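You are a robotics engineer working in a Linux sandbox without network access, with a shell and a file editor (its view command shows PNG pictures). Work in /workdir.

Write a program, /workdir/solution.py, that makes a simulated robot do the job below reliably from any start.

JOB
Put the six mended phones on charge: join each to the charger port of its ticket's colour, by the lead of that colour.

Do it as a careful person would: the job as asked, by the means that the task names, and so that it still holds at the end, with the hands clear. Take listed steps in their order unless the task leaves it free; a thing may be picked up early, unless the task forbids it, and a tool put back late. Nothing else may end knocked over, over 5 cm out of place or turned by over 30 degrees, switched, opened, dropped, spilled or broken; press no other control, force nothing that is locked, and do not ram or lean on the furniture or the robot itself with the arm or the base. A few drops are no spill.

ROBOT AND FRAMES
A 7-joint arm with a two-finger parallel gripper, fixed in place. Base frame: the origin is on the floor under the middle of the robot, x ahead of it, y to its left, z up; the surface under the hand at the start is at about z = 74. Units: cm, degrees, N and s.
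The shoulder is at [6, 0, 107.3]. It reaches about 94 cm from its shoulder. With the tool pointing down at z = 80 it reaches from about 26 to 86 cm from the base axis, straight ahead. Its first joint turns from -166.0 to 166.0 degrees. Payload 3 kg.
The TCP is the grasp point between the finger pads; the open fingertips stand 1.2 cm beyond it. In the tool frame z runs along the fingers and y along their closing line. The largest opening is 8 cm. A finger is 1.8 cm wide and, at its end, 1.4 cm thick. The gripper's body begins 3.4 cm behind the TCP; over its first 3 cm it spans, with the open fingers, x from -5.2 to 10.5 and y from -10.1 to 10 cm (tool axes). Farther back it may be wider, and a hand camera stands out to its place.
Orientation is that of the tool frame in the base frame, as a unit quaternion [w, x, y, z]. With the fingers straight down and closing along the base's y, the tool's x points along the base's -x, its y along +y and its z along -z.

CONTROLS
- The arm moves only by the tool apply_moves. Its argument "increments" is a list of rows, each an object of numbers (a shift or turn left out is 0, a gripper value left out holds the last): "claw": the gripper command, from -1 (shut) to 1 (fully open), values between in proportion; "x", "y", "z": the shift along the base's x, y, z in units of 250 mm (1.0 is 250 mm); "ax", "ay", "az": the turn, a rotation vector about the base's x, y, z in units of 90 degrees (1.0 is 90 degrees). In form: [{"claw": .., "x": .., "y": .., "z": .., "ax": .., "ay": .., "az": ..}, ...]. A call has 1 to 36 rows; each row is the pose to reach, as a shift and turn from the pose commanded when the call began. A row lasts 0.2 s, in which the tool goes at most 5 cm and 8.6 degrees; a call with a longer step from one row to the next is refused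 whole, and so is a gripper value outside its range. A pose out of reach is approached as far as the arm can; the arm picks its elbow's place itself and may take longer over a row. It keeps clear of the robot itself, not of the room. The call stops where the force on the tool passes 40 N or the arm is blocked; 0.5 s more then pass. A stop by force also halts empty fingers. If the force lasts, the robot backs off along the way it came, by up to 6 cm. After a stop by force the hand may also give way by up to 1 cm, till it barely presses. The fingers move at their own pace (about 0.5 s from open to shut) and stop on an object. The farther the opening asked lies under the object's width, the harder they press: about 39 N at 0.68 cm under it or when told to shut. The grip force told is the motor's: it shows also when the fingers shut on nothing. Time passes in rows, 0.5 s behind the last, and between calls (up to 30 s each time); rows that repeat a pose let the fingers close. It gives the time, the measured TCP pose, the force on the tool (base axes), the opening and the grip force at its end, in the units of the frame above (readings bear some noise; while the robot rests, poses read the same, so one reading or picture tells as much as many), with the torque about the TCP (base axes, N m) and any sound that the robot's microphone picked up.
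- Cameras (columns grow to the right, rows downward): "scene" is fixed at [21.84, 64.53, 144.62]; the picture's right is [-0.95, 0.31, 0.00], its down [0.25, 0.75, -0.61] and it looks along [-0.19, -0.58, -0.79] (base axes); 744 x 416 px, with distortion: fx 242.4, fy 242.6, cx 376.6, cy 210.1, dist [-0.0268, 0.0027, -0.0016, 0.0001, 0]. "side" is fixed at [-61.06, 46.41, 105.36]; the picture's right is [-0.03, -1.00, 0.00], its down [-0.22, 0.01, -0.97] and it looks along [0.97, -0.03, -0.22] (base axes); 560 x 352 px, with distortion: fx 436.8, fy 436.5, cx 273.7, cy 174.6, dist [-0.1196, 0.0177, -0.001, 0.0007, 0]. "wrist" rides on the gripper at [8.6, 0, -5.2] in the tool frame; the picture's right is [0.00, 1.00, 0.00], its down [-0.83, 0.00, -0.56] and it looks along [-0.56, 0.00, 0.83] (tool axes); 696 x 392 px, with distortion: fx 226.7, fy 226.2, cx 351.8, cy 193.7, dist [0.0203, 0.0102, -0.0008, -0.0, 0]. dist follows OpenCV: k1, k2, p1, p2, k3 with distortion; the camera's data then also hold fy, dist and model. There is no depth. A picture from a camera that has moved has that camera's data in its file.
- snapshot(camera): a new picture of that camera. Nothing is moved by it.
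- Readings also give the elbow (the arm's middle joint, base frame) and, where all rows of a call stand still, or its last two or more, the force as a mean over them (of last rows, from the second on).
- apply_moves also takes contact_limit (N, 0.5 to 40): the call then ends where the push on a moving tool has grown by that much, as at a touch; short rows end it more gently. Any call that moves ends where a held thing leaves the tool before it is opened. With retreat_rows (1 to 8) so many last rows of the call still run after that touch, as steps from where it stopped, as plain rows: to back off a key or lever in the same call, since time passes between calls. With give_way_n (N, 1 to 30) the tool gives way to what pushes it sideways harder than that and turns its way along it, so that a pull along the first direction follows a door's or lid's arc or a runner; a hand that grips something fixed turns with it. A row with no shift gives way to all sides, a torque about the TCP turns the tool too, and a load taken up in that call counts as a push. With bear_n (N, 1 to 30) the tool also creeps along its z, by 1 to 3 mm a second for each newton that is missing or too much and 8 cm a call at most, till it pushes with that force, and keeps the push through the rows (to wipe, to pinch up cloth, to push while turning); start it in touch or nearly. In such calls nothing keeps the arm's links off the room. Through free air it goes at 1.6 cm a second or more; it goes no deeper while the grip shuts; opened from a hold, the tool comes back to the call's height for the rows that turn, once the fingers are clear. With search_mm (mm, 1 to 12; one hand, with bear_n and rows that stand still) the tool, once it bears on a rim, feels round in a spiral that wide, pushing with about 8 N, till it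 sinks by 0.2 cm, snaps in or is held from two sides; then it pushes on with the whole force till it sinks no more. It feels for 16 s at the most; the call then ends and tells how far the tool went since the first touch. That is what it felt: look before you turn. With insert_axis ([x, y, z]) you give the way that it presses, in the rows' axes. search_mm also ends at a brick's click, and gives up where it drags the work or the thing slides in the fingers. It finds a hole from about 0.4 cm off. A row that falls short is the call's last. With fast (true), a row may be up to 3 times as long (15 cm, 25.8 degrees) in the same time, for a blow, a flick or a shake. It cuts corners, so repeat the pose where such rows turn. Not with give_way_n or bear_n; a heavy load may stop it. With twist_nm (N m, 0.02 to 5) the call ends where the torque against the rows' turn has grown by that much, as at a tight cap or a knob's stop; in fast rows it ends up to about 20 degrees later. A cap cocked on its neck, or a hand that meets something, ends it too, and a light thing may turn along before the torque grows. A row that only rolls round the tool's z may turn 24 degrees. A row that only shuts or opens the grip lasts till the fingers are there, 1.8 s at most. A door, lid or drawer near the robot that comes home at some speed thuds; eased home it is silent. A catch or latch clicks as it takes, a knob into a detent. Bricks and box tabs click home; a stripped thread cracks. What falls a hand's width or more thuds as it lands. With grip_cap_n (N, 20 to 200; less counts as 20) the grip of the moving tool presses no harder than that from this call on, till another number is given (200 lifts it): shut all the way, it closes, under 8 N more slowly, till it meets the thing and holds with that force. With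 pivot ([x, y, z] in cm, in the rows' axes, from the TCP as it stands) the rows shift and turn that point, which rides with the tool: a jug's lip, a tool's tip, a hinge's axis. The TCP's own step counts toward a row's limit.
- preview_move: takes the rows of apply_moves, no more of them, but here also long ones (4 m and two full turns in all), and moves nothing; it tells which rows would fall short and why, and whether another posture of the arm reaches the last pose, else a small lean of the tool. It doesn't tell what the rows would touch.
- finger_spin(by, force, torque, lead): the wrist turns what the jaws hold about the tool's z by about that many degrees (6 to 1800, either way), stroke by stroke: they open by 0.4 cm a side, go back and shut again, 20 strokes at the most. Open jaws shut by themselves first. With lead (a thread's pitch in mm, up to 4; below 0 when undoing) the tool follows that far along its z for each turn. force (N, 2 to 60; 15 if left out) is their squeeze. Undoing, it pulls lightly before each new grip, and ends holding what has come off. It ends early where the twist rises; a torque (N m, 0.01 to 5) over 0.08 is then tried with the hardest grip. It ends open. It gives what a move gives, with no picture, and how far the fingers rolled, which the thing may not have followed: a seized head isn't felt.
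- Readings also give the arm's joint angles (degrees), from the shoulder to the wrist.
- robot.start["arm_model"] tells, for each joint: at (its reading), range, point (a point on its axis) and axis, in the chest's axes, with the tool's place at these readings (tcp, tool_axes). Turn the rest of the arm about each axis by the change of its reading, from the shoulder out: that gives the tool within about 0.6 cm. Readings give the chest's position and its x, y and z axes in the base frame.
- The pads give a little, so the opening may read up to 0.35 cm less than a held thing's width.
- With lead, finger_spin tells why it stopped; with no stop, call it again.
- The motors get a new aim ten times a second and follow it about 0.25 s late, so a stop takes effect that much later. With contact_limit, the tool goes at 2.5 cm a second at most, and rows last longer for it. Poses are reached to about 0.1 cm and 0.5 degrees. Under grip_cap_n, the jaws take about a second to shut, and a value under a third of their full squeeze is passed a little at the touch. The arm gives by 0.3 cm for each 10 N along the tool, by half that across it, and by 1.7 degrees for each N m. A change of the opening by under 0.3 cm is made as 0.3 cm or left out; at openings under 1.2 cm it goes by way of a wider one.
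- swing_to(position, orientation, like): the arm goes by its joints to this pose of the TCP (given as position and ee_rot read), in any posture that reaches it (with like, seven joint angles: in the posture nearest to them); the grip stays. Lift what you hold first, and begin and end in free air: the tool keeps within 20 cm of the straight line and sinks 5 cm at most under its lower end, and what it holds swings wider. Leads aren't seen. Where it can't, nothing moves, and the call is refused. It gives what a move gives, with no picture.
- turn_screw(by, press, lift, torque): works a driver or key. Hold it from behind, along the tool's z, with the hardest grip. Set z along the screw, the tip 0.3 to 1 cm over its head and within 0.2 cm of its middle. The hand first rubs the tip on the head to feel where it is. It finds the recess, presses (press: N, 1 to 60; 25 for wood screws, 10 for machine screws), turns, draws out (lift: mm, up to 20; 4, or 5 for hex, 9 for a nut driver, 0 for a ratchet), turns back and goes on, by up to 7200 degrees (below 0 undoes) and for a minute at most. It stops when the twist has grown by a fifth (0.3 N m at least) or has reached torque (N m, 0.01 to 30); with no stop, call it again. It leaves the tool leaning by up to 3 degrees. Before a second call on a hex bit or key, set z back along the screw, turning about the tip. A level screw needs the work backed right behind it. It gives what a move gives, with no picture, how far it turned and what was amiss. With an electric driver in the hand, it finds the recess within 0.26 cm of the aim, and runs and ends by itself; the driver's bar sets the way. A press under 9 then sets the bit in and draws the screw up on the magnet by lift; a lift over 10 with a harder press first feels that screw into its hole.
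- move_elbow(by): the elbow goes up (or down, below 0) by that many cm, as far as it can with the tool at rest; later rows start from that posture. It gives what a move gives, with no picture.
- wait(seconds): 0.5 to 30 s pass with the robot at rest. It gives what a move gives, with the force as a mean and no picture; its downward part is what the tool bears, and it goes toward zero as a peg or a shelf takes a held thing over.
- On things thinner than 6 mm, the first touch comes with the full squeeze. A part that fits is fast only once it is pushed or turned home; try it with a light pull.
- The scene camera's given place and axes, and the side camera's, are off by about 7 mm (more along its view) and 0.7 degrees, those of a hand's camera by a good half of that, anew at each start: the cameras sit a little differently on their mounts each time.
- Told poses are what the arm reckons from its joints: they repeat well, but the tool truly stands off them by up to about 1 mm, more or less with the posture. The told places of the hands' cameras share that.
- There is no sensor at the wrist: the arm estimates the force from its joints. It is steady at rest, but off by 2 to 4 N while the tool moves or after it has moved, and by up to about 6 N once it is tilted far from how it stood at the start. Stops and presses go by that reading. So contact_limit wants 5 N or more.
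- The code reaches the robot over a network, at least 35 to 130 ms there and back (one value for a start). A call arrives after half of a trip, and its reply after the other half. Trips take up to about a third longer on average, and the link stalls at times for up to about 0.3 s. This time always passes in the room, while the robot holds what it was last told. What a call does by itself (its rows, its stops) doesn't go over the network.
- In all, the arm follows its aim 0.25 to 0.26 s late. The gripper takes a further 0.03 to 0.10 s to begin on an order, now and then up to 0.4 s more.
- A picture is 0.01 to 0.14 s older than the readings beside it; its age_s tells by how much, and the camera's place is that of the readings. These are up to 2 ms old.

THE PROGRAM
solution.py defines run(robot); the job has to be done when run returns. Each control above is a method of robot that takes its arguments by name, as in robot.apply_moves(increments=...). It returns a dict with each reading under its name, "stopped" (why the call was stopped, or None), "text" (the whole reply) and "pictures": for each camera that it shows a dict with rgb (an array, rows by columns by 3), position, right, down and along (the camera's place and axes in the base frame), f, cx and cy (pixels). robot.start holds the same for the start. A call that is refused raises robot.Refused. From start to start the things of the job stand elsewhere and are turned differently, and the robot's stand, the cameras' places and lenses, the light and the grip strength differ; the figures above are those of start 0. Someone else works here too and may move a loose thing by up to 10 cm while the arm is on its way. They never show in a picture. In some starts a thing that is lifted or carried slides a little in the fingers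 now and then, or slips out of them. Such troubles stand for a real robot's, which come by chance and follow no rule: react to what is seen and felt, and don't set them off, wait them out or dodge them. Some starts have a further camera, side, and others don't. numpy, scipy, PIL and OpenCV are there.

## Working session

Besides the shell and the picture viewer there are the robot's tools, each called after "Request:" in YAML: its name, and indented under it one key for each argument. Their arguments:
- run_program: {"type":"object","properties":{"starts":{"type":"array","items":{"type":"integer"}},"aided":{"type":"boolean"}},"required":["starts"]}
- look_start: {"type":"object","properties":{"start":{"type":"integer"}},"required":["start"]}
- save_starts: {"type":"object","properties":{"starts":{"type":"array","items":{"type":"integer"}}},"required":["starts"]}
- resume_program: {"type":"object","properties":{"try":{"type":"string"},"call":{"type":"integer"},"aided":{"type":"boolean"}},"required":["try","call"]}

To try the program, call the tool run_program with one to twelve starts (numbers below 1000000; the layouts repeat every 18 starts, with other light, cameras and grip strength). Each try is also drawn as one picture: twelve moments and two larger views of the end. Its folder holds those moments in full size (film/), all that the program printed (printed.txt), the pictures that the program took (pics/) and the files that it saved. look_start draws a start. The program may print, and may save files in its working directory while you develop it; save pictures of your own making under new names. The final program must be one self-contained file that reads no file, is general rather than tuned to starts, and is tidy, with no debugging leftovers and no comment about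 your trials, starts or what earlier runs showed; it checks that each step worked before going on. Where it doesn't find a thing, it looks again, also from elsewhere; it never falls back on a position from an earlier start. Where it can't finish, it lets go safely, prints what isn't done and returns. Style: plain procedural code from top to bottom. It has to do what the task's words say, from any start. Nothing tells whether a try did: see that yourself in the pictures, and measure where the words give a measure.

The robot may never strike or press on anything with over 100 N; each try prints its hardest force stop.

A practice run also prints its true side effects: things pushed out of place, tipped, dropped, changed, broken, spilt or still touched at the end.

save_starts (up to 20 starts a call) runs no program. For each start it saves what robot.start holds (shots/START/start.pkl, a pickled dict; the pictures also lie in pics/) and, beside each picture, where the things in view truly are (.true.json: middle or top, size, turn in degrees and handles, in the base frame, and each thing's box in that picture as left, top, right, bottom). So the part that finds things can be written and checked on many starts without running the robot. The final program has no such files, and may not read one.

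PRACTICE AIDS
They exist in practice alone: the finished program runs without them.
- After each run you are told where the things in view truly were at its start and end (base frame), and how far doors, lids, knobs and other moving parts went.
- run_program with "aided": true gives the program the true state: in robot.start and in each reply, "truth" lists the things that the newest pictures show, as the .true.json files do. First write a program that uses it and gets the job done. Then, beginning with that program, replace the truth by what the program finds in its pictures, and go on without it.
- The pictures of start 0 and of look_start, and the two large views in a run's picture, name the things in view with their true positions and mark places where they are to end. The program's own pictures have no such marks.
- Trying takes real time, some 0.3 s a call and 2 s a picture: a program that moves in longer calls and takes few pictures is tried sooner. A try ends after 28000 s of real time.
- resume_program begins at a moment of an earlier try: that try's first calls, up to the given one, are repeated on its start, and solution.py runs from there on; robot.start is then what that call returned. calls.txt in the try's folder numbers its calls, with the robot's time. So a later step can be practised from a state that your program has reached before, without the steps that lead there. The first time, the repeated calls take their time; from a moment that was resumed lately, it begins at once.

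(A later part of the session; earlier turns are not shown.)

Request:
run_program:
  starts: [0,8,10,12,14,15]
  aided: true

```text
start 0: the program ran to its end; ended at 54 s after 43 calls; force stops 0; side effects: none; picture: runs/005_start0/film.png
truly, at the start (base frame, cm): yellow lead middle [13.6, 55.9, 74.2]; wide yellow plug middle [24.9, 61.3, 74.4], turned -77.0 degrees; slim yellow plug middle [26.0, 56.2, 74.3], turned -77.0 degrees; red lead middle [-4.4, 61.1, 74.3]; wide red plug middle [2.2, 71.4, 74.4], turned -41.0 degrees; slim red plug middle [6.0, 68.1, 74.3], turned -45.0 degrees; green lead middle [27.2, 32.8, 74.3]; wide green plug middle [37.1, 40.1, 74.5], turned -66.0 degrees; slim green plug middle [39.5, 35.2, 74.3], turned -65.0 degrees; purple lead middle [6.7, 62.3, 74.3]; wide purple plug middle [16.8, 69.3, 74.4], turned -65.0 degrees; slim purple plug middle [19.1, 64.6, 74.3], turned -65.0 degrees; orange lead middle [47.8, 19.9, 74.2]; wide orange plug middle [50.9, 31.9, 74.4], turned -27.0 degrees; slim orange plug middle [55.5, 29.6, 74.3], turned -27.0 degrees; blue lead middle [29.5, 38.5, 74.3]
truly, at the end (base frame, cm): yellow lead middle [13.6, 55.9, 74.2]; wide yellow plug middle [24.9, 61.3, 74.4], turned -77.0 degrees; slim yellow plug middle [26.0, 56.2, 74.3], turned -77.0 degrees; red lead middle [-4.4, 61.1, 74.3]; wide red plug middle [2.2, 71.4, 74.4], turned -41.0 degrees; slim red plug middle [6.0, 68.1, 74.3], turned -45.0 degrees; green lead middle [27.2, 32.8, 74.3]; wide green plug middle [37.1, 40.1, 74.5], turned -66.0 degrees; slim green plug middle [39.5, 35.2, 74.3], turned -65.0 degrees; purple lead middle [6.7, 62.3, 74.3]; wide purple plug middle [16.8, 69.3, 74.4],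 turned -65.0 degrees; slim purple plug middle [19.1, 64.6, 74.3], turned -65.0 degrees; orange lead middle [47.8, 19.9, 74.2]; wide orange plug middle [50.9, 31.9, 74.4], turned -27.0 degrees; slim orange plug middle [55.5, 29.6, 74.3], turned -27.0 degrees; blue lead middle [29.5, 38.5, 74.3]
support [0.8  0.81 0.75 0.81 0.85]
True 13.369311571121216
told [-8.65 -0.06  6.51] mount [-8.   -0.01  6.03] [-0.43 -0.29  0.05]
frame [36.39 57.63 73.55] [44.97  0.    0.  ] [5, 4, 3, 2, 1, 0]
{0: [0.01, 23.69, -0.02], 1: [0.07, -23.75, -0.2], 2: [-0.08, 32.45, -0.1], 3: [-0.0, 15.02, -0.24], 4: [-0.05, -32.43, -0.02], 5: [0.06, -15.08, -0.03]}
True [-7.02 24.04 17.02] [73.8, 49.5, 9.5, 64.9, 4.4, 82.2, 35.1]
True [-6.98 -0.07 16.96] [59.0, 27.9, 3.8, 100.6, 4.5, 70.7, 15.6]
True [ -7.02 -24.03  16.95] [43.8, 23.5, -3.6, 107.5, -0.1, 69.0, -4.4]
True [ -3.99 -32.21   3.99] [37.2, 34.5, -4.5, 115.9, 5.2, 29.8, -16.1]
True [ -4.01 -23.64   4.01] [44.6, 33.0, -3.7, 118.8, 4.2, 28.3, -7.3]
True [ -3.99 -15.     4.04] [52.2, 32.9, -2.8, 118.8, 3.2, 28.3, 1.9]
True [-4.05 -4.    3.99] [62.9, 35.0, -3.1, 114.8, 3.5, 30.2, 12.3]
True [-2.98 -0.01  6.99] [55.5, 34.3, 7.6, 110.4, -7.3, 35.9, -27.2]
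True [-3.   -0.04  7.01] [74.4, 34.6, -11.6, 110.3, 11.1, 36.2, 60.9]
True [-3.94  4.    4.02] [67.2, 38.2, -0.5, 108.5, 0.7, 33.4, 21.2]
True [-4.   14.99  4.  ] [76.3, 44.7, -0.9, 96.0, 1.1, 39.4, 29.7]
True [-4.02 23.58  4.  ] [81.5, 52.4, -0.2, 81.2, 0.4, 46.4, 36.1]
True [-4.04 32.18  3.99] [86.2, 65.0, 0.4, 57.6, -0.3, 57.5, 41.5]

start 8: the program ran to its end; ended at 57 s after 45 calls; force stops 0; side effects: none; picture: runs/005_start8/film.png
truly, at the start (base frame, cm): yellow lead middle [12.1, 53.9, 74.2]; wide yellow plug middle [22.9, 60.3, 74.4], turned -66.0 degrees; slim yellow plug middle [24.2, 55.2, 74.3], turned -68.0 degrees; red lead middle [0.5, 64.3, 74.2]; wide red plug middle [2.5, 76.6, 74.4], turned -21.0 degrees; slim red plug middle [7.3, 74.7, 74.3], turned -21.0 degrees; green lead middle [25.1, 32.1, 74.3]; wide green plug middle [30.7, 43.2, 74.4], turned -39.0 degrees; slim green plug middle [34.7, 39.9, 74.3], turned -39.0 degrees; purple lead middle [5.4, 55.0, 74.3]; wide purple plug middle [8.1, 68.6, 74.4], turned -19.0 degrees; slim purple plug middle [12.4, 63.4, 74.4], turned -14.0 degrees; orange lead middle [39.0, 23.1, 74.2]; wide orange plug middle [45.3, 33.8, 74.4], turned -43.0 degrees; slim orange plug middle [49.1, 30.2, 74.3], turned -43.0 degrees; blue lead middle [30.0, 40.7, 74.2]
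truly, at the end (base frame, cm): yellow lead middle [12.1, 53.9, 74.2]; wide yellow plug middle [22.9, 60.3, 74.4], turned -66.0 degrees; slim yellow plug middle [24.2, 55.2, 74.3], turned -68.0 degrees; red lead middle [0.5, 64.3, 74.2]; wide red plug middle [2.5, 76.6, 74.4], turned -21.0 degrees; slim red plug middle [7.3, 74.7, 74.3], turned -21.0 degrees; green lead middle [25.1, 32.1, 74.3]; wide green plug middle [30.7, 43.2, 74.4], turned -39.0 degrees; slim green plug middle [34.7, 39.9, 74.3], turned -39.0 degrees; purple lead middle [5.4, 55.0, 74.3]; wide purple plug middle [8.1, 68.6, 74.4], turned -19.0 degrees; slim purple plug middle [12.4, 63.4, 74.4], turned -14.0 degrees; orange lead middle [39.0, 23.1, 74.2]; wide orange plug middle [45.3, 33.8, 74.4], turned -43.0 degrees; slim orange plug middle [49.1, 30.2, 74.3], turned -43.0 degrees; blue lead middle [30.0, 40.7, 74.2]
support [0.77 0.85 0.75 0.76 0.82]
True 14.908973693847656
told [-8.68 -0.03  6.49] mount [-9.22  0.16  6.73] [-0.27 -0.08 -0.34]
frame [32.9  61.09 73.67] [45.03  0.    0.  ] [5, 4, 3, 2, 1, 0]
{0: [0.05, 23.67, -0.11], 1: [-0.03, -23.65, -0.08], 2: [-0.06, 32.35, 0.1], 3: [0.02, 15.04, -0.03], 4: [-0.13, -32.3, -0.35], 5: [-0.03, -13.77, -0.33]}
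True [-7.06 24.   16.97] [74.3, 59.9, 17.7, 47.8, -2.7, 88.9, 41.1]
True [-7.01 -0.04 16.98] [52.8, 31.5, 16.0, 96.2, -0.9, 72.0, 23.1]
True [ -7.03 -24.01  17.02] [38.8, 23.2, 7.0, 107.7, -2.8, 69.2, 2.1]
True [ -4.01 -32.21   4.06] [32.5, 33.3, 4.4, 117.9, -4.9, 29.0, -4.5]
True [ -3.95 -23.61   4.04] [40.1, 32.7, 5.1, 119.0, -5.8, 28.5, 4.6]
True [ -3.95 -15.     3.98] [47.9, 33.6, 5.8, 117.4, -6.6, 29.3, 13.5]
True [-3.98 -4.    4.04] [57.4, 36.8, 6.6, 111.3, -7.5, 32.3, 24.1]
True [-2.98  0.    6.98] [50.8, 37.6, 17.3, 106.0, -17.3, 38.9, -16.7]
True [-2.97 -0.02  6.97] [69.4, 36.0, -2.3, 106.6, 2.3, 37.3, 70.6]
True [-3.97  3.95  4.01] [63.7, 40.8, 7.4, 103.7, -8.6, 36.2, 31.5]
True [-3.98 14.99  4.03] [72.1, 49.0, 8.1, 88.2, -9.1, 43.6, 39.0]
True [-4.01 23.56  3.98] [78.6, 58.8, 8.4, 69.7, -9.2, 52.3, 43.6]
True [-4.11 31.27  3.95] [86.6, 82.1, 7.8, 26.0, -8.2, 72.2, 45.1]

start 10: the program ran to its end; ended at 73 s after 51 calls; force stops 0; side effects: none; picture: runs/005_start10/film.png
truly, at the start (base frame, cm): yellow lead middle [38.2, 45.7, 74.3]; wide yellow plug middle [44.8, 56.1, 74.4], turned -41.0 degrees; slim yellow plug middle [48.5, 52.6, 74.3], turned -45.0 degrees; red lead middle [17.5, 59.7, 74.2]; wide red plug middle [24.3, 70.1, 74.4], turned -45.0 degrees; slim red plug middle [27.9, 66.4, 74.3], turned -45.0 degrees; green lead middle [48.2, 29.9, 74.2]; wide green plug middle [57.4, 38.1, 74.4], turned -60.0 degrees; slim green plug middle [60.0, 33.6, 74.3], turned -60.0 degrees; purple lead middle [32.7, 46.3, 74.3]; wide purple plug middle [33.2, 58.8, 74.4], turned -15.0 degrees; slim purple plug middle [37.9, 57.4, 74.4], turned -16.0 degrees; orange lead middle [56.3, 11.3, 74.2]; wide orange plug middle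 [57.5, 23.6, 74.4], turned -17.0 degrees; slim orange plug middle [62.4, 22.0, 74.3], turned -17.0 degrees; blue lead middle [37.9, 36.0, 74.2]
truly, at the end (base frame, cm): yellow lead middle [38.2, 45.7, 74.3]; wide yellow plug middle [44.8, 56.1, 74.4], turned -41.0 degrees; slim yellow plug middle [48.5, 52.6, 74.3], turned -45.0 degrees; red lead middle [17.5, 59.7, 74.2]; wide red plug middle [24.3, 70.1, 74.4], turned -45.0 degrees; slim red plug middle [27.9, 66.4, 74.3], turned -45.0 degrees; green lead middle [48.2, 29.9, 74.2]; wide green plug middle [57.4, 38.1, 74.4], turned -60.0 degrees; slim green plug middle [60.0, 33.6, 74.3], turned -60.0 degrees; purple lead middle [32.7, 46.3, 74.3]; wide purple plug middle [33.2, 58.8, 74.4], turned -15.0 degrees; slim purple plug middle [37.9, 57.4, 74.4], turned -16.0 degrees; orange lead middle [56.3, 11.3, 74.2]; wide orange plug middle [57.5, 23.6, 74.4], turned -17.0 degrees; slim orange plug middle [62.4, 22.0, 74.3], turned -17.0 degrees; blue lead middle [37.9, 36.0, 74.2]
support [0.8  0.7  0.68 0.7  0.67]
True 24.295822143554688
told [-8.56  0.03  6.52] mount [-8.02 -0.32  6.34] [ 0.07  0.16 -0.16]
frame [54.14 54.13 74.24] [45.05  0.    0.  ] [5, 4, 3, 2, 1, 0]
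{0: [0.11, 23.81, -0.14], 1: [0.04, -23.81, 0.25], 2: [-0.05, 32.43, -0.16], 3: [-0.01, 15.18, -0.01], 4: [-0.1, -32.39, 0.05], 5: [-0.01, -11.67, -0.03]}
True [-6.94 23.95 17.  ] [72.8, 56.2, -13.0, 51.9, 17.1, 92.2, 16.3]
True [-7.   -0.04 17.01] [62.4, 42.7, -19.7, 77.0, 13.4, 82.8, -3.8]
True [ -6.94 -24.04  16.96] [44.9, 49.7, -24.1, 66.5, 11.6, 86.1, -22.2]
True [ -3.96 -32.28   4.01] [37.2, 57.0, -20.0, 75.2, 21.6, 51.4, -32.9]
True [ -3.96 -23.61   3.99] [44.8, 51.6, -19.3, 85.3, 20.9, 46.6, -27.3]
True [ -4.   -14.97   3.97] [53.0, 48.7, -19.9, 91.0, 21.6, 44.0, -21.3]
True [-3.98 -3.99  3.99] [61.5, 47.1, -18.6, 93.6, 20.1, 42.6, -11.6]
True [-2.95 -0.07  6.99] [57.0, 44.0, -10.0, 91.6, 9.5, 45.0, -51.7]
True [-3.01  0.    6.95] [71.7, 47.9, -28.0, 90.6, 27.7, 48.6, 37.8]
True [-3.98  3.99  4.02] [67.7, 47.7, -18.2, 92.3, 19.5, 43.0, -4.3]
True [-3.98 14.98  3.97] [74.4, 50.9, -16.7, 85.8, 17.8, 45.8, 6.1]
True [-3.97 23.62  3.98] [78.6, 55.8, -15.5, 76.1, 16.4, 50.2, 14.2]
True [-4.01 32.24  4.05] [82.5, 64.3, -15.8, 59.7, 16.5, 57.8, 21.6]

start 12: the program ran to its end; ended at 54 s after 41 calls; force stops 0; side effects: none; picture: runs/005_start12/film.png
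truly, at the start (base frame, cm): yellow lead middle [40.0, 8.6, 74.2]; wide yellow plug middle [52.2, 6.7, 74.4], turned -111.0 degrees; slim yellow plug middle [50.3, 1.8, 74.3], turned -111.0 degrees; red lead middle [30.2, 33.2, 74.2]; wide red plug middle [41.9, 28.9, 74.4], turned -122.0 degrees; slim red plug middle [39.1, 24.5, 74.3], turned -122.0 degrees; green lead middle [32.1, -16.9, 74.2]; wide green plug middle [43.2, -11.5, 74.4], turned -76.0 degrees; slim green plug middle [44.5, -16.5, 74.3], turned -76.0 degrees; purple lead middle [36.4, 21.3, 74.2]; wide purple plug middle [47.6, 15.9, 74.4], turned -128.0 degrees; slim purple plug middle [44.4, 11.8, 74.3], turned -128.0 degrees; orange lead middle [35.9, -38.5, 74.2]; wide orange plug middle [46.2, -31.5, 74.4], turned -68.0 degrees; slim orange plug middle [48.1, -36.3, 74.3], turned -68.0 degrees; blue lead middle [38.0, -6.6, 74.2]
truly, at the end (base frame, cm): yellow lead middle [40.0, 8.6, 74.2]; wide yellow plug middle [52.2, 6.7, 74.4], turned -111.0 degrees; slim yellow plug middle [50.3, 1.8, 74.3], turned -111.0 degrees; red lead middle [30.2, 33.2, 74.2]; wide red plug middle [41.9, 28.9, 74.4], turned -122.0 degrees; slim red plug middle [39.1, 24.5, 74.3], turned -122.0 degrees; green lead middle [32.1, -16.9, 74.2]; wide green plug middle [43.2, -11.5, 74.4], turned -76.0 degrees; slim green plug middle [44.5, -16.5, 74.3], turned -76.0 degrees; purple lead middle [36.4, 21.3, 74.2]; wide purple plug middle [47.6, 15.9, 74.4], turned -128.0 degrees; slim purple plug middle [44.4, 11.8, 74.3], turned -128.0 degrees; orange lead middle [35.9, -38.5, 74.2]; wide orange plug middle [46.2, -31.5, 74.4], turned -68.0 degrees; slim orange plug middle [48.1, -36.3, 74.3], turned -68.0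 degrees; blue lead middle [38.0, -6.6, 74.2]
support [0.79 0.77 0.77 0.77 0.75]
True 11.567361831665039
told [-8.61 -0.01  6.47] mount [-8.24 -0.01  6.1 ] [ 0.32 -0.27 -0.16]
frame [ 5.653e+01 -2.000e-02  7.360e+01] [0.03 0.   0.  ] [5, 4, 3, 2, 1, 0]
{0: [0.05, 23.75, -0.03], 1: [0.04, -23.72, -0.17], 2: [-0.09, 32.43, 0.08], 3: [0.01, 15.11, -0.26], 4: [-0.1, -32.43, -0.0], 5: [0.01, -15.08, 0.08]}
True [-7.02 24.02 16.95] [39.9, 14.2, -14.4, 122.4, 13.5, 62.7, 16.9]
True [-7.060e+00 -1.000e-02  1.699e+01] [25.0, 6.3, -25.2, 133.6, 3.0, 60.6, -2.7]
True [ -7.08 -24.04  17.03] [10.1, 17.0, -37.3, 122.7, 1.4, 61.5, -28.6]
True [ -4.08 -32.13   3.98] [-10.3, 33.7, -22.7, 121.6, 26.1, 29.5, -52.8]
True [ -4.05 -23.6    3.99] [-0.5, 29.0, -23.3, 130.7, 27.4, 24.8, -46.4]
True [ -4.04 -15.01   3.98] [8.2, 25.3, -22.2, 137.2, 26.7, 21.1, -37.2]
True [-4.08 -3.97  4.01] [19.9, 22.7, -20.6, 141.6, 25.2, 18.6, -23.3]
True [-3.04  0.01  6.97] [15.2, 17.3, -13.6, 141.6, 10.4, 22.0, -57.5]
True [-3.   -0.03  7.01] [36.8, 20.5, -32.8, 140.7, 27.9, 24.2, 29.8]
True [-4.02  3.99  4.02] [26.7, 22.2, -18.1, 141.8, 22.1, 18.1, -11.0]
True [-4.1  15.02  4.  ] [39.4, 24.4, -18.2, 137.8, 21.7, 20.2, 2.4]
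True [-4.03 23.63  3.98] [46.5, 27.7, -17.1, 131.3, 20.0, 23.3, 12.9]
True [-4.03 32.22  3.94] [52.1, 32.3, -16.1, 122.3, 18.4, 27.6, 22.2]

start 14: the program ran to its end; ended at 52 s after 41 calls; force stops 0; side effects: none; picture: runs/005_start14/film.png
truly, at the start (base frame, cm): yellow lead middle [21.5, 50.0, 74.2]; wide yellow plug middle [29.7, 59.4, 74.4], turned -53.0 degrees; slim yellow plug middle [32.8, 55.2, 74.3], turned -53.0 degrees; red lead middle [2.4, 66.3, 74.2]; wide red plug middle [9.9, 76.2, 74.4], turned -49.0 degrees; slim red plug middle [13.3, 72.3, 74.3], turned -49.0 degrees; green lead middle [39.1, 32.1, 74.2]; wide green plug middle [47.1, 41.7, 74.4], turned -52.0 degrees; slim green plug middle [50.2, 37.6, 74.3], turned -52.0 degrees; purple lead middle [11.6, 60.5, 74.2]; wide purple plug middle [20.0, 69.7, 74.4], turned -54.0 degrees; slim purple plug middle [23.0, 65.5, 74.3], turned -54.0 degrees; orange lead middle [47.2, 28.6, 74.2]; wide orange plug middle [57.7, 35.2, 74.4], turned -70.0 degrees; slim orange plug middle [59.5, 30.3, 74.3], turned -70.0 degrees; blue lead middle [30.8, 38.4, 74.2]
truly, at the end (base frame, cm): yellow lead middle [21.5, 50.0, 74.2]; wide yellow plug middle [29.7, 59.4, 74.4], turned -53.0 degrees; slim yellow plug middle [32.8, 55.2, 74.3], turned -53.0 degrees; red lead middle [2.4, 66.3, 74.2]; wide red plug middle [9.9, 76.2, 74.4], turned -49.0 degrees; slim red plug middle [13.3, 72.3, 74.3], turned -49.0 degrees; green lead middle [39.1, 32.1, 74.2]; wide green plug middle [47.1, 41.7, 74.4], turned -52.0 degrees; slim green plug middle [50.2, 37.6, 74.3], turned -52.0 degrees; purple lead middle [11.6, 60.5, 74.2]; wide purple plug middle [20.0, 69.7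, 74.4], turned -54.0 degrees; slim purple plug middle [23.0, 65.5, 74.3], turned -54.0 degrees; orange lead middle [47.2, 28.6, 74.2]; wide orange plug middle [57.7, 35.2, 74.4], turned -70.0 degrees; slim orange plug middle [59.5, 30.3, 74.3], turned -70.0 degrees; blue lead middle [30.8, 38.4, 74.2]
support [0.8  0.82 0.77 0.77 0.82]
True 11.09341835975647
told [-8.67  0.05  6.53] mount [-8.37  0.07  6.03] [0.04 0.08 0.17]
frame [39.98 61.18 73.54] [45.01  0.    0.  ] [5, 4, 3, 2, 1, 0]
{0: [0.03, 23.75, 0.01], 1: [0.08, -23.71, -0.16], 2: [-0.14, 32.35, 0.08], 3: [0.0, 15.1, -0.07], 4: [-0.09, -32.42, -0.02], 5: [0.04, -15.05, -0.03]}
True [-7.17 23.92 17.02] [77.1, 69.8, 1.0, 27.7, 9.8, 99.1, 32.7]
True [-7.   -0.03 17.03] [61.7, 36.2, -1.0, 86.6, 6.2, 76.3, 13.4]
True [ -7.01 -23.99  17.04] [48.5, 32.0, -9.0, 94.0, 3.3, 74.1, -6.6]
True [ -3.99 -32.23   4.07] [39.9, 40.8, -6.8, 103.9, 7.7, 35.7, -16.7]
True [ -4.   -23.59   3.98] [46.9, 39.2, -5.9, 106.9, 6.8, 34.1, -8.5]
True [ -3.95 -15.02   4.01] [55.2, 39.3, -6.5, 106.8, 7.3, 34.2, -1.1]
True [-4.03 -4.    4.01] [63.6, 41.3, -5.4, 102.8, 6.0, 36.0, 9.6]
True [-2.95 -0.02  7.03] [56.9, 40.7, 5.2, 98.3, -5.0, 41.1, -30.4]
True [-3.03  0.02  7.01] [74.1, 41.6, -13.8, 98.0, 13.6, 42.1, 58.6]
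True [-4.04  3.97  3.95] [68.9, 44.6, -4.1, 96.4, 4.7, 39.3, 17.4]
True [-4.   15.01  4.02] [75.9, 51.9, -3.1, 82.4, 3.5, 46.0, 26.7]
True [-3.99 23.59  3.95] [80.6, 61.4, -2.4, 64.4, 2.7, 54.4, 33.1]
True [-4.03 30.25  4.02] [83.5, 81.1, -1.8, 27.7, 1.9, 71.2, 37.8]

start 15: the program ran to its end; ended at 50 s after 41 calls; force stops 0; side effects: none; picture: runs/005_start15/film.png
truly, at the start (base frame, cm): yellow lead middle [15.8, 50.2, 74.2]; wide yellow plug middle [25.8, 57.5, 74.4], turned -66.0 degrees; slim yellow plug middle [27.9, 52.7, 74.3], turned -66.0 degrees; red lead middle [-2.0, 58.8, 74.3]; wide red plug middle [2.5, 70.4, 74.4], turned -34.0 degrees; slim red plug middle [6.7, 67.6, 74.4], turned -35.0 degrees; green lead middle [29.0, 24.2, 74.2]; wide green plug middle [34.0, 36.8, 74.4], turned -29.0 degrees; slim green plug middle [36.6, 32.0, 74.4], turned -27.0 degrees; purple lead middle [5.4, 60.2, 74.3]; wide purple plug middle [16.6, 65.7, 74.4], turned -75.0 degrees; slim purple plug middle [17.8, 60.6, 74.3], turned -76.0 degrees; orange lead middle [35.6, 21.5, 74.2]; wide orange plug middle [42.9, 31.5, 74.4], turned -44.0 degrees; slim orange plug middle [46.4, 27.7, 74.3], turned -49.0 degrees; blue lead middle [29.2, 35.8, 74.2]
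truly, at the end (base frame, cm): yellow lead middle [15.8, 50.2, 74.2]; wide yellow plug middle [25.8, 57.5, 74.4], turned -66.0 degrees; slim yellow plug middle [27.9, 52.7, 74.3], turned -66.0 degrees; red lead middle [-2.0, 58.8, 74.3]; wide red plug middle [2.5, 70.4, 74.4], turned -34.0 degrees; slim red plug middle [6.7, 67.6, 74.4], turned -35.0 degrees; green lead middle [29.0, 24.2, 74.2]; wide green plug middle [34.0, 36.8, 74.4], turned -29.0 degrees; slim green plug middle [36.6, 32.0, 74.4], turned -27.0 degrees; purple lead middle [5.4, 60.2, 74.3]; wide purple plug middle [16.6, 65.7, 74.4], turned -75.0 degrees; slim purple plug middle [17.8, 60.6, 74.3], turned -76.0 degrees; orange lead middle [35.6, 21.5, 74.2]; wide orange plug middle [42.9, 31.5, 74.4], turned -44.0 degrees; slim orange plug middle [46.4, 27.7, 74.3], turned -49.0 degrees; blue lead middle [29.2, 35.8, 74.2]
support [0.8  0.76 0.73 0.72 0.81]
True 10.677762508392334
told [-8.6  0.   6.5] mount [-8.96 -0.34  6.65] [-0.14 -0.36 -0.52]
frame [36.44 57.56 73.61] [44.86  0.    0.  ] [5, 4, 3, 2, 1, 0]
{0: [-0.04, 23.7, -0.03], 1: [0.13, -23.73, -0.14], 2: [-0.28, 32.25, 0.35], 3: [-0.13, 15.06, 0.06], 4: [0.0, -32.31, -0.49], 5: [-0.01, -15.1, -0.03]}
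True [-7.07 23.99 17.04] [77.4, 49.2, 3.8, 64.7, 8.5, 82.8, 33.1]
True [-7.   -0.05 17.01] [62.8, 27.8, -0.7, 100.4, 6.4, 71.1, 14.3]
True [ -7.   -24.03  17.05] [49.6, 23.7, -10.0, 107.4, 2.2, 69.3, -6.2]
True [ -4.06 -32.17   4.01] [41.7, 34.5, -8.9, 116.1, 9.8, 30.0, -18.9]
True [ -4.01 -23.59   4.02] [49.1, 33.1, -7.9, 118.8, 8.8, 28.7, -10.0]
True [ -3.98 -14.99   4.02] [56.6, 33.0, -7.0, 118.7, 7.7, 28.7, -0.7]
True [-3.97 -3.96  4.01] [66.9, 35.2, -7.0, 114.5, 7.6, 30.7, 9.9]
True [-3.   -0.04  7.03] [59.2, 33.8, 3.8, 110.7, -3.5, 35.6, -29.7]
True [-3.01  0.05  7.  ] [77.6, 34.9, -14.9, 110.5, 14.8, 36.4, 58.2]
True [-4.    4.04  4.05] [72.0, 38.1, -5.3, 108.7, 6.0, 33.5, 18.1]
True [-3.99 15.07  3.99] [79.2, 44.7, -4.2, 96.0, 4.7, 39.5, 27.9]
True [-3.97 23.63  4.02] [84.0, 52.5, -3.4, 81.2, 3.8, 46.5, 34.6]
True [-4.03 32.23  4.03] [87.9, 64.9, -2.6, 57.7, 2.9, 57.5, 40.5]
```

```bash
cd /workdir && ls && cat src/p1.py
```

```text
ba0.py
ba1.py
ba2.py
c1.py
ex0.py
lib0.py
m1.py
mv0.py
pics
runs
shots
solution.py
src
start0
v
view.py
"""Join six phones to a six-port charger, each by the lead of its ticket's colour.

Lengths are in cm and angles in degrees.  The work frame has its origin on the bench under the
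middle of the charger's front; x points into the sockets, y to the left and z up.  The hand frame
has its origin between the fingertips; x points away from the wrist camera and z up the fingers.
A plug's frame has its origin in the middle of its coloured body, and x points to its metal tip.
"""
import itertools

import cv2
import numpy as np
from scipy.spatial.transform import Rotation

COLOURS = ["red", "orange", "yellow", "green", "blue", "purple"]
HUES = np.radians([0.0, 26.5, 51.0, 137.0, 224.5, 266.0])
DARK = len(COLOURS)
BENCH_Z = 74.0

TCP_IN_HAND = np.array([[-1.0, 0, 0, 0], [0, 1, 0, 0], [0, 0, -1, 1.2], [0, 0, 0, 1]])
PAD_BACK, PAD_THICK = -0.88, 0.92

PORT_PITCH = 3.1
TOP_LABEL = dict(x=1.85, z=5.0, length=3.1, width=2.7)
FRONT_LABEL = dict(z=4.05, height=1.08, width=2.4)
TICKET = dict(x=4.34, z=3.1, length=5.7, width=5.05)

state = {}


# ---------------------------------------------------------------- geometry

def pose(position=(0, 0, 0), yaw=0.0, pitch=0.0, roll=0.0):
    """Pose matrix; a positive pitch lowers the frame's x axis."""
    matrix = np.eye(4)
    matrix[:3, :3] = Rotation.from_euler("ZYX", [yaw, pitch, roll], degrees=True).as_matrix()
    matrix[:3, 3] = position
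    return matrix


def angles(matrix):
    return Rotation.from_matrix(matrix[:3, :3]).as_euler("ZYX", degrees=True)


def apply(matrix, points):
    return np.asarray(points, float) @ matrix[:3, :3].T + matrix[:3, 3]


def wrap(angle):
    return (angle + 180.0) % 360.0 - 180.0


def rectangle(centre, side_a, side_b):
    centre, a, b = np.array(centre, float), np.array(side_a) / 2, np.array(side_b) / 2
    return np.array([centre - a - b, centre + a - b, centre + a + b, centre - a + b])


# ---------------------------------------------------------------- arm

def hand_in_base(reading):
    w, x, y, z = reading["ee_rot"]
    tcp = np.eye(4)
    tcp[:3, :3] = Rotation.from_quat([x, y, z, w]).as_matrix()
    tcp[:3, 3] = reading["position"]
    return tcp @ np.linalg.inv(TCP_IN_HAND)


def hand():
    """The measured pose of the hand in the work frame."""
    return np.linalg.inv(state["frame"]) @ hand_in_base(state["reading"])


def aim():
    """The commanded pose of the hand in the work frame."""
    return np.linalg.inv(state["frame"]) @ state["aim_in_base"]


def force():
    """The force on the hand in the work frame."""
    reading = state["reading"]
    return np.array(reading.get("mean force", reading["contact_force"])) @ state["frame"][:3, :3]


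def wrist_turn(matrix):
    """The hand's yaw from the direction that points away from the robot, as the wrist counts it."""
    in_base = state["frame"] @ matrix
    bearing = np.degrees(np.arctan2(in_base[1, 3], in_base[0, 3] - 6.0))
    return wrap(angles(in_base)[0] - bearing - 50.0) + 50.0


def send(path, opening=None, **options):
    """Drive the hand through the poses of path, one row each; tell whether it got through."""
    for first in range(0, len(path), 36):
        start = state["aim_in_base"] @ TCP_IN_HAND
        rows = []
        for matrix in path[first:first + 36]:
            tcp = state["frame"] @ matrix @ TCP_IN_HAND
            shift = (tcp[:3, 3] - start[:3, 3]) / 25.0
            turn = Rotation.from_matrix(tcp[:3, :3] @ start[:3, :3].T).as_rotvec(degrees=True) / 90.0
            row = dict(zip(["x", "y", "z", "ax", "ay", "az"], map(float, [*shift, *turn])))
            if opening is not None:
                row["claw"] = float(np.clip(opening / 4.0 - 1.0, -1.0, 1.0))
            rows.append(row)
        state["reading"] = state["robot"].apply_moves(increments=rows, **options)
        state["aim_in_base"] = tcp @ np.linalg.inv(TCP_IN_HAND)
        if state["reading"]["stopped"] or np.linalg.norm(hand()[:3, 3] - aim()[:3, 3]) > 2.0:
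            state["aim_in_base"] = hand_in_base(state["reading"])
            return False
    return True


def line(start, goal, step, turn_step=4.8):
    """Poses from start to goal, turning the way that the wrist allows."""
    first, last = angles(start), angles(goal)
    turn = wrap(last - first)
    turn[0] += 360.0 * round((wrist_turn(goal) - wrist_turn(start) - turn[0]) / 360.0)
    shift = goal[:3, 3] - start[:3, 3]
    count = int(max(1, np.ceil(np.linalg.norm(shift) / step), np.ceil(np.abs(turn).sum() / turn_step)))
    return [pose(start[:3, 3] + shift * i / count, *(first + turn * i / count)) for i in range(1, count + 1)]


def move(*goals, step=4.0, opening=None, rest=1, **options):
    """Go to each of the goals in turn, by straight lines."""
    path = [aim()]
    for goal in goals:
        path += line(path[-1], goal, step)
    return send(path[1:] + path[-1:] * rest, opening, **options)


# ---------------------------------------------------------------- pictures

def told_camera(picture):
    u, _, vt = np.linalg.svd(np.array([picture["right"], picture["down"], picture["along"]], float).T)
    matrix = np.eye(4)
    matrix[:3, :3] = u @ vt
    matrix[:3, 3] = picture["position"]
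    return matrix


def digest(picture):
    """White-balance a picture on the bench, and split it into the six colours and darkness."""
    rgb = picture["rgb"].astype(np.float32)
    upper = rgb[:240:3, ::3].reshape(-1, 3)
    plain = upper[upper.min(1) > 0.62 * upper.max(1)]
    plain = plain[plain.sum(1) >= np.median(plain.sum(1))] if len(plain) else upper
    rgb = cv2.GaussianBlur(rgb / np.maximum(np.median(plain, 0), 1.0), (0, 0), 0.5)
    high, chroma = rgb.max(2), rgb.max(2) - rgb.min(2)
    hue = np.radians(cv2.cvtColor(rgb, cv2.COLOR_RGB2HSV)[..., 0])
    off = np.abs((hue - HUES[:, None, None] + np.pi) % (2 * np.pi) - np.pi).astype(np.float32)
    maps = chroma * np.clip(1.3 - off / 0.33, 0.0, 1.0)
    coloured = (chroma > 0.3 * high) & (chroma > 0.1) & (off.min(0) < 0.33)
    lens = np.array([[picture["f"], 0, picture["cx"]], [0, picture.get("fy", picture["f"]), picture["cy"]], [0, 0, 1]])
    return dict(maps=list(maps) + [1.0 - np.clip(rgb.mean(2) / 0.75, 0.0, 1.0)], grey=rgb.mean(2),
                label=np.where(coloured, off.argmin(0), -1).astype(np.int8), lens=lens,
                dist=np.array(picture.get("dist", np.zeros(5)), float))


def look():
    """A wrist picture, with the pose and the opening that the hand had for it."""
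    picture = state["robot"].snapshot(camera="wrist")["pictures"]["wrist"]
    view = digest(picture)
    view["hand_in_base"] = told_camera(picture) @ np.linalg.inv(state["told_mount"])
    view["opening"] = state["reading"]["grip_width"]
    return view


def hand_of(view):
    return np.linalg.inv(state["frame"]) @ view["hand_in_base"]


def camera_of(view):
    return hand_of(view) @ state["mount"]


def project(view, points, camera=None):
    """Pixels of points; those far outside the field of view are put well off the picture."""
    camera = camera_of(view) if camera is None else camera
    local = (np.asarray(points, float) - camera[:3, 3]) @ camera[:3, :3]
    depth = np.maximum(local[..., 2], 1e-3)
    x, y = np.clip(local[..., 0] / depth, -3, 3), np.clip(local[..., 1] / depth, -3, 3)
    k1, k2, p1, p2, k3 = view["dist"]
    r2 = x * x + y * y
    gain = 1 + r2 * (k1 + r2 * (k2 + r2 * k3))
    u = x * gain + 2 * p1 * x * y + p2 * (r2 + 2 * x * x)
    v = y * gain + 2 * p2 * x * y + p1 * (r2 + 2 * y * y)
    lens = view["lens"]
    return np.stack([lens[0, 0] * u + lens[0, 2], lens[1, 1] * v + lens[1, 2]], -1)


def on_plane(view, pixels, z):
    """The points at height z that these pixels show."""
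    camera = camera_of(view)
    flat = cv2.undistortPoints(np.array(pixels, float).reshape(-1, 1, 2), view["lens"], view["dist"]).reshape(-1, 2)
    rays = np.c_[flat, np.ones(len(flat))] @ camera[:3, :3].T
    return camera[:3, 3] + rays * ((z - camera[2, 3]) / np.minimum(rays[:, 2], -1e-3))[:, None]


def sample(image, pixels, outside=0.0, smooth=True):
    pixels = pixels.astype(np.float32)
    return cv2.remap(image.astype(np.float32, copy=False), pixels[..., 0], pixels[..., 1],
                     cv2.INTER_LINEAR if smooth else cv2.INTER_NEAREST, borderValue=outside)


def grid(xs, ys, z):
    x, y = np.meshgrid(xs, ys, indexing="ij")
    return np.stack([x, y, np.full_like(x, z)], -1)


# ---------------------------------------------------------------- fitting outlines

def outline_marks(view, corners, shapes, reach):
    """Find the edges of convex shapes within reach pixels of their projected corners.

    A shape is (corner indices, map index, whether its outline is closed).  Each mark holds the two
    corners of its side, its place along that side, the edge's pixel and the outward normal.
    """
    height, width = view["label"].shape
    steps = np.arange(-reach - 2.5, reach + 2.51, 0.25)
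    marks, tried = [np.zeros((0, 7))], 0
    for indices, channel, closed in shapes:
        points = corners[indices]
        if np.abs(points - [width / 2, height / 2]).max() > width:
            continue
        order = indices[cv2.convexHull(points.astype(np.float32), returnPoints=False).ravel()] if closed else indices
        spots = []
        for i, j in zip(order, np.roll(order, -1) if closed else order[1:]):
            along = corners[j] - corners[i]
            length = np.linalg.norm(along)
            if length < 5.0:
                continue
            normal = np.array([along[1], -along[0]]) / length
            normal *= np.sign(normal @ (corners[i] - points.mean(0)))
            spots += [[i, j, t, *(corners[i] + t * along), *normal]
                      for t in np.linspace(0.15, 0.85, int(np.clip(length / 3, 2, 12)))]
        spots = np.array(spots).reshape(-1, 7)
        spots = spots[(np.abs(spots[:, 3:5] - [width / 2, height / 2]) < [width / 2 - 8, height / 2 - 8]).all(1)]
        if not len(spots):
            continue
        tried += len(spots)
        profile = sample(view["maps"][channel], spots[:, None, 3:5] + steps[:, None] * spots[:, None, 5:7])
        inner, outer = profile[:, :-20], profile[:, 20:]
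        drop = profile[:, 7:-13] - profile[:, 13:-7]
        drop = np.where((outer < 0.45 * inner) & (inner > 0.1), drop, 0.0) / (1 + (steps[10:-10] / (1.5 * reach)) ** 2)
        best = drop.argmax(1)
        around = np.take_along_axis(profile, best[:, None] + np.arange(3, 18), 1)
        share = (around - around[:, -1:]) / np.maximum(around[:, :1] - around[:, -1:], 1e-3)
        spots[:, 3:5] += (steps[best + 3] + 0.25 * (share.sum(1) - 0.5))[:, None] * spots[:, 5:7]
        marks.append(spots[(drop.max(1) > 0.04) & (best > 0) & (best < drop.shape[1] - 1)])
    return np.vstack(marks), tried


def mark_errors(corners, marks):
    first, second, share = corners[marks[:, 0].astype(int)], corners[marks[:, 1].astype(int)], marks[:, 2:3]
    return ((first + share * (second - first) - marks[:, 3:5]) * marks[:, 5:7]).sum(1)


def fit(model, shapes, views, start, spread, reaches):
    """Adjust the values of model(values, view) -> corner pixels till its shapes lie on the pictures' edges.

    Gives the values and, for each view, the share of the outline that was found where it belongs.
    """
    start, spread = np.array(start, float), np.array(spread, float)
    values = start.copy()
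    for reach in reaches:
        found = [outline_marks(view, model(values, view), shapes, reach) for view in views]

        def errors(trial):
            return np.concatenate([mark_errors(model(trial, view), marks) for view, (marks, _) in zip(views, found)])

        error = errors(values)
        slopes = np.array([errors(values + 0.01 * nudge) - error for nudge in np.diag(spread)]).T / 0.01
        change = np.zeros(len(values))
        for scale in np.array([1.0, 0.6, 0.35, 0.25, 0.25]) * reach:
            weights = 1.0 / (1 + ((error + slopes @ change) / scale) ** 2) ** 2
            change = np.linalg.solve(slopes.T @ (weights[:, None] * slopes) + np.eye(len(values)),
                                     (start - values) / spread - slopes.T @ (weights * error))
        values = values + change * spread
    support = [np.sum(np.abs(mark_errors(model(values, view), marks)) < 1.0) / max(tried, 8)
               for view, (marks, tried) in zip(views, found)]
    return values, np.array(support)
```

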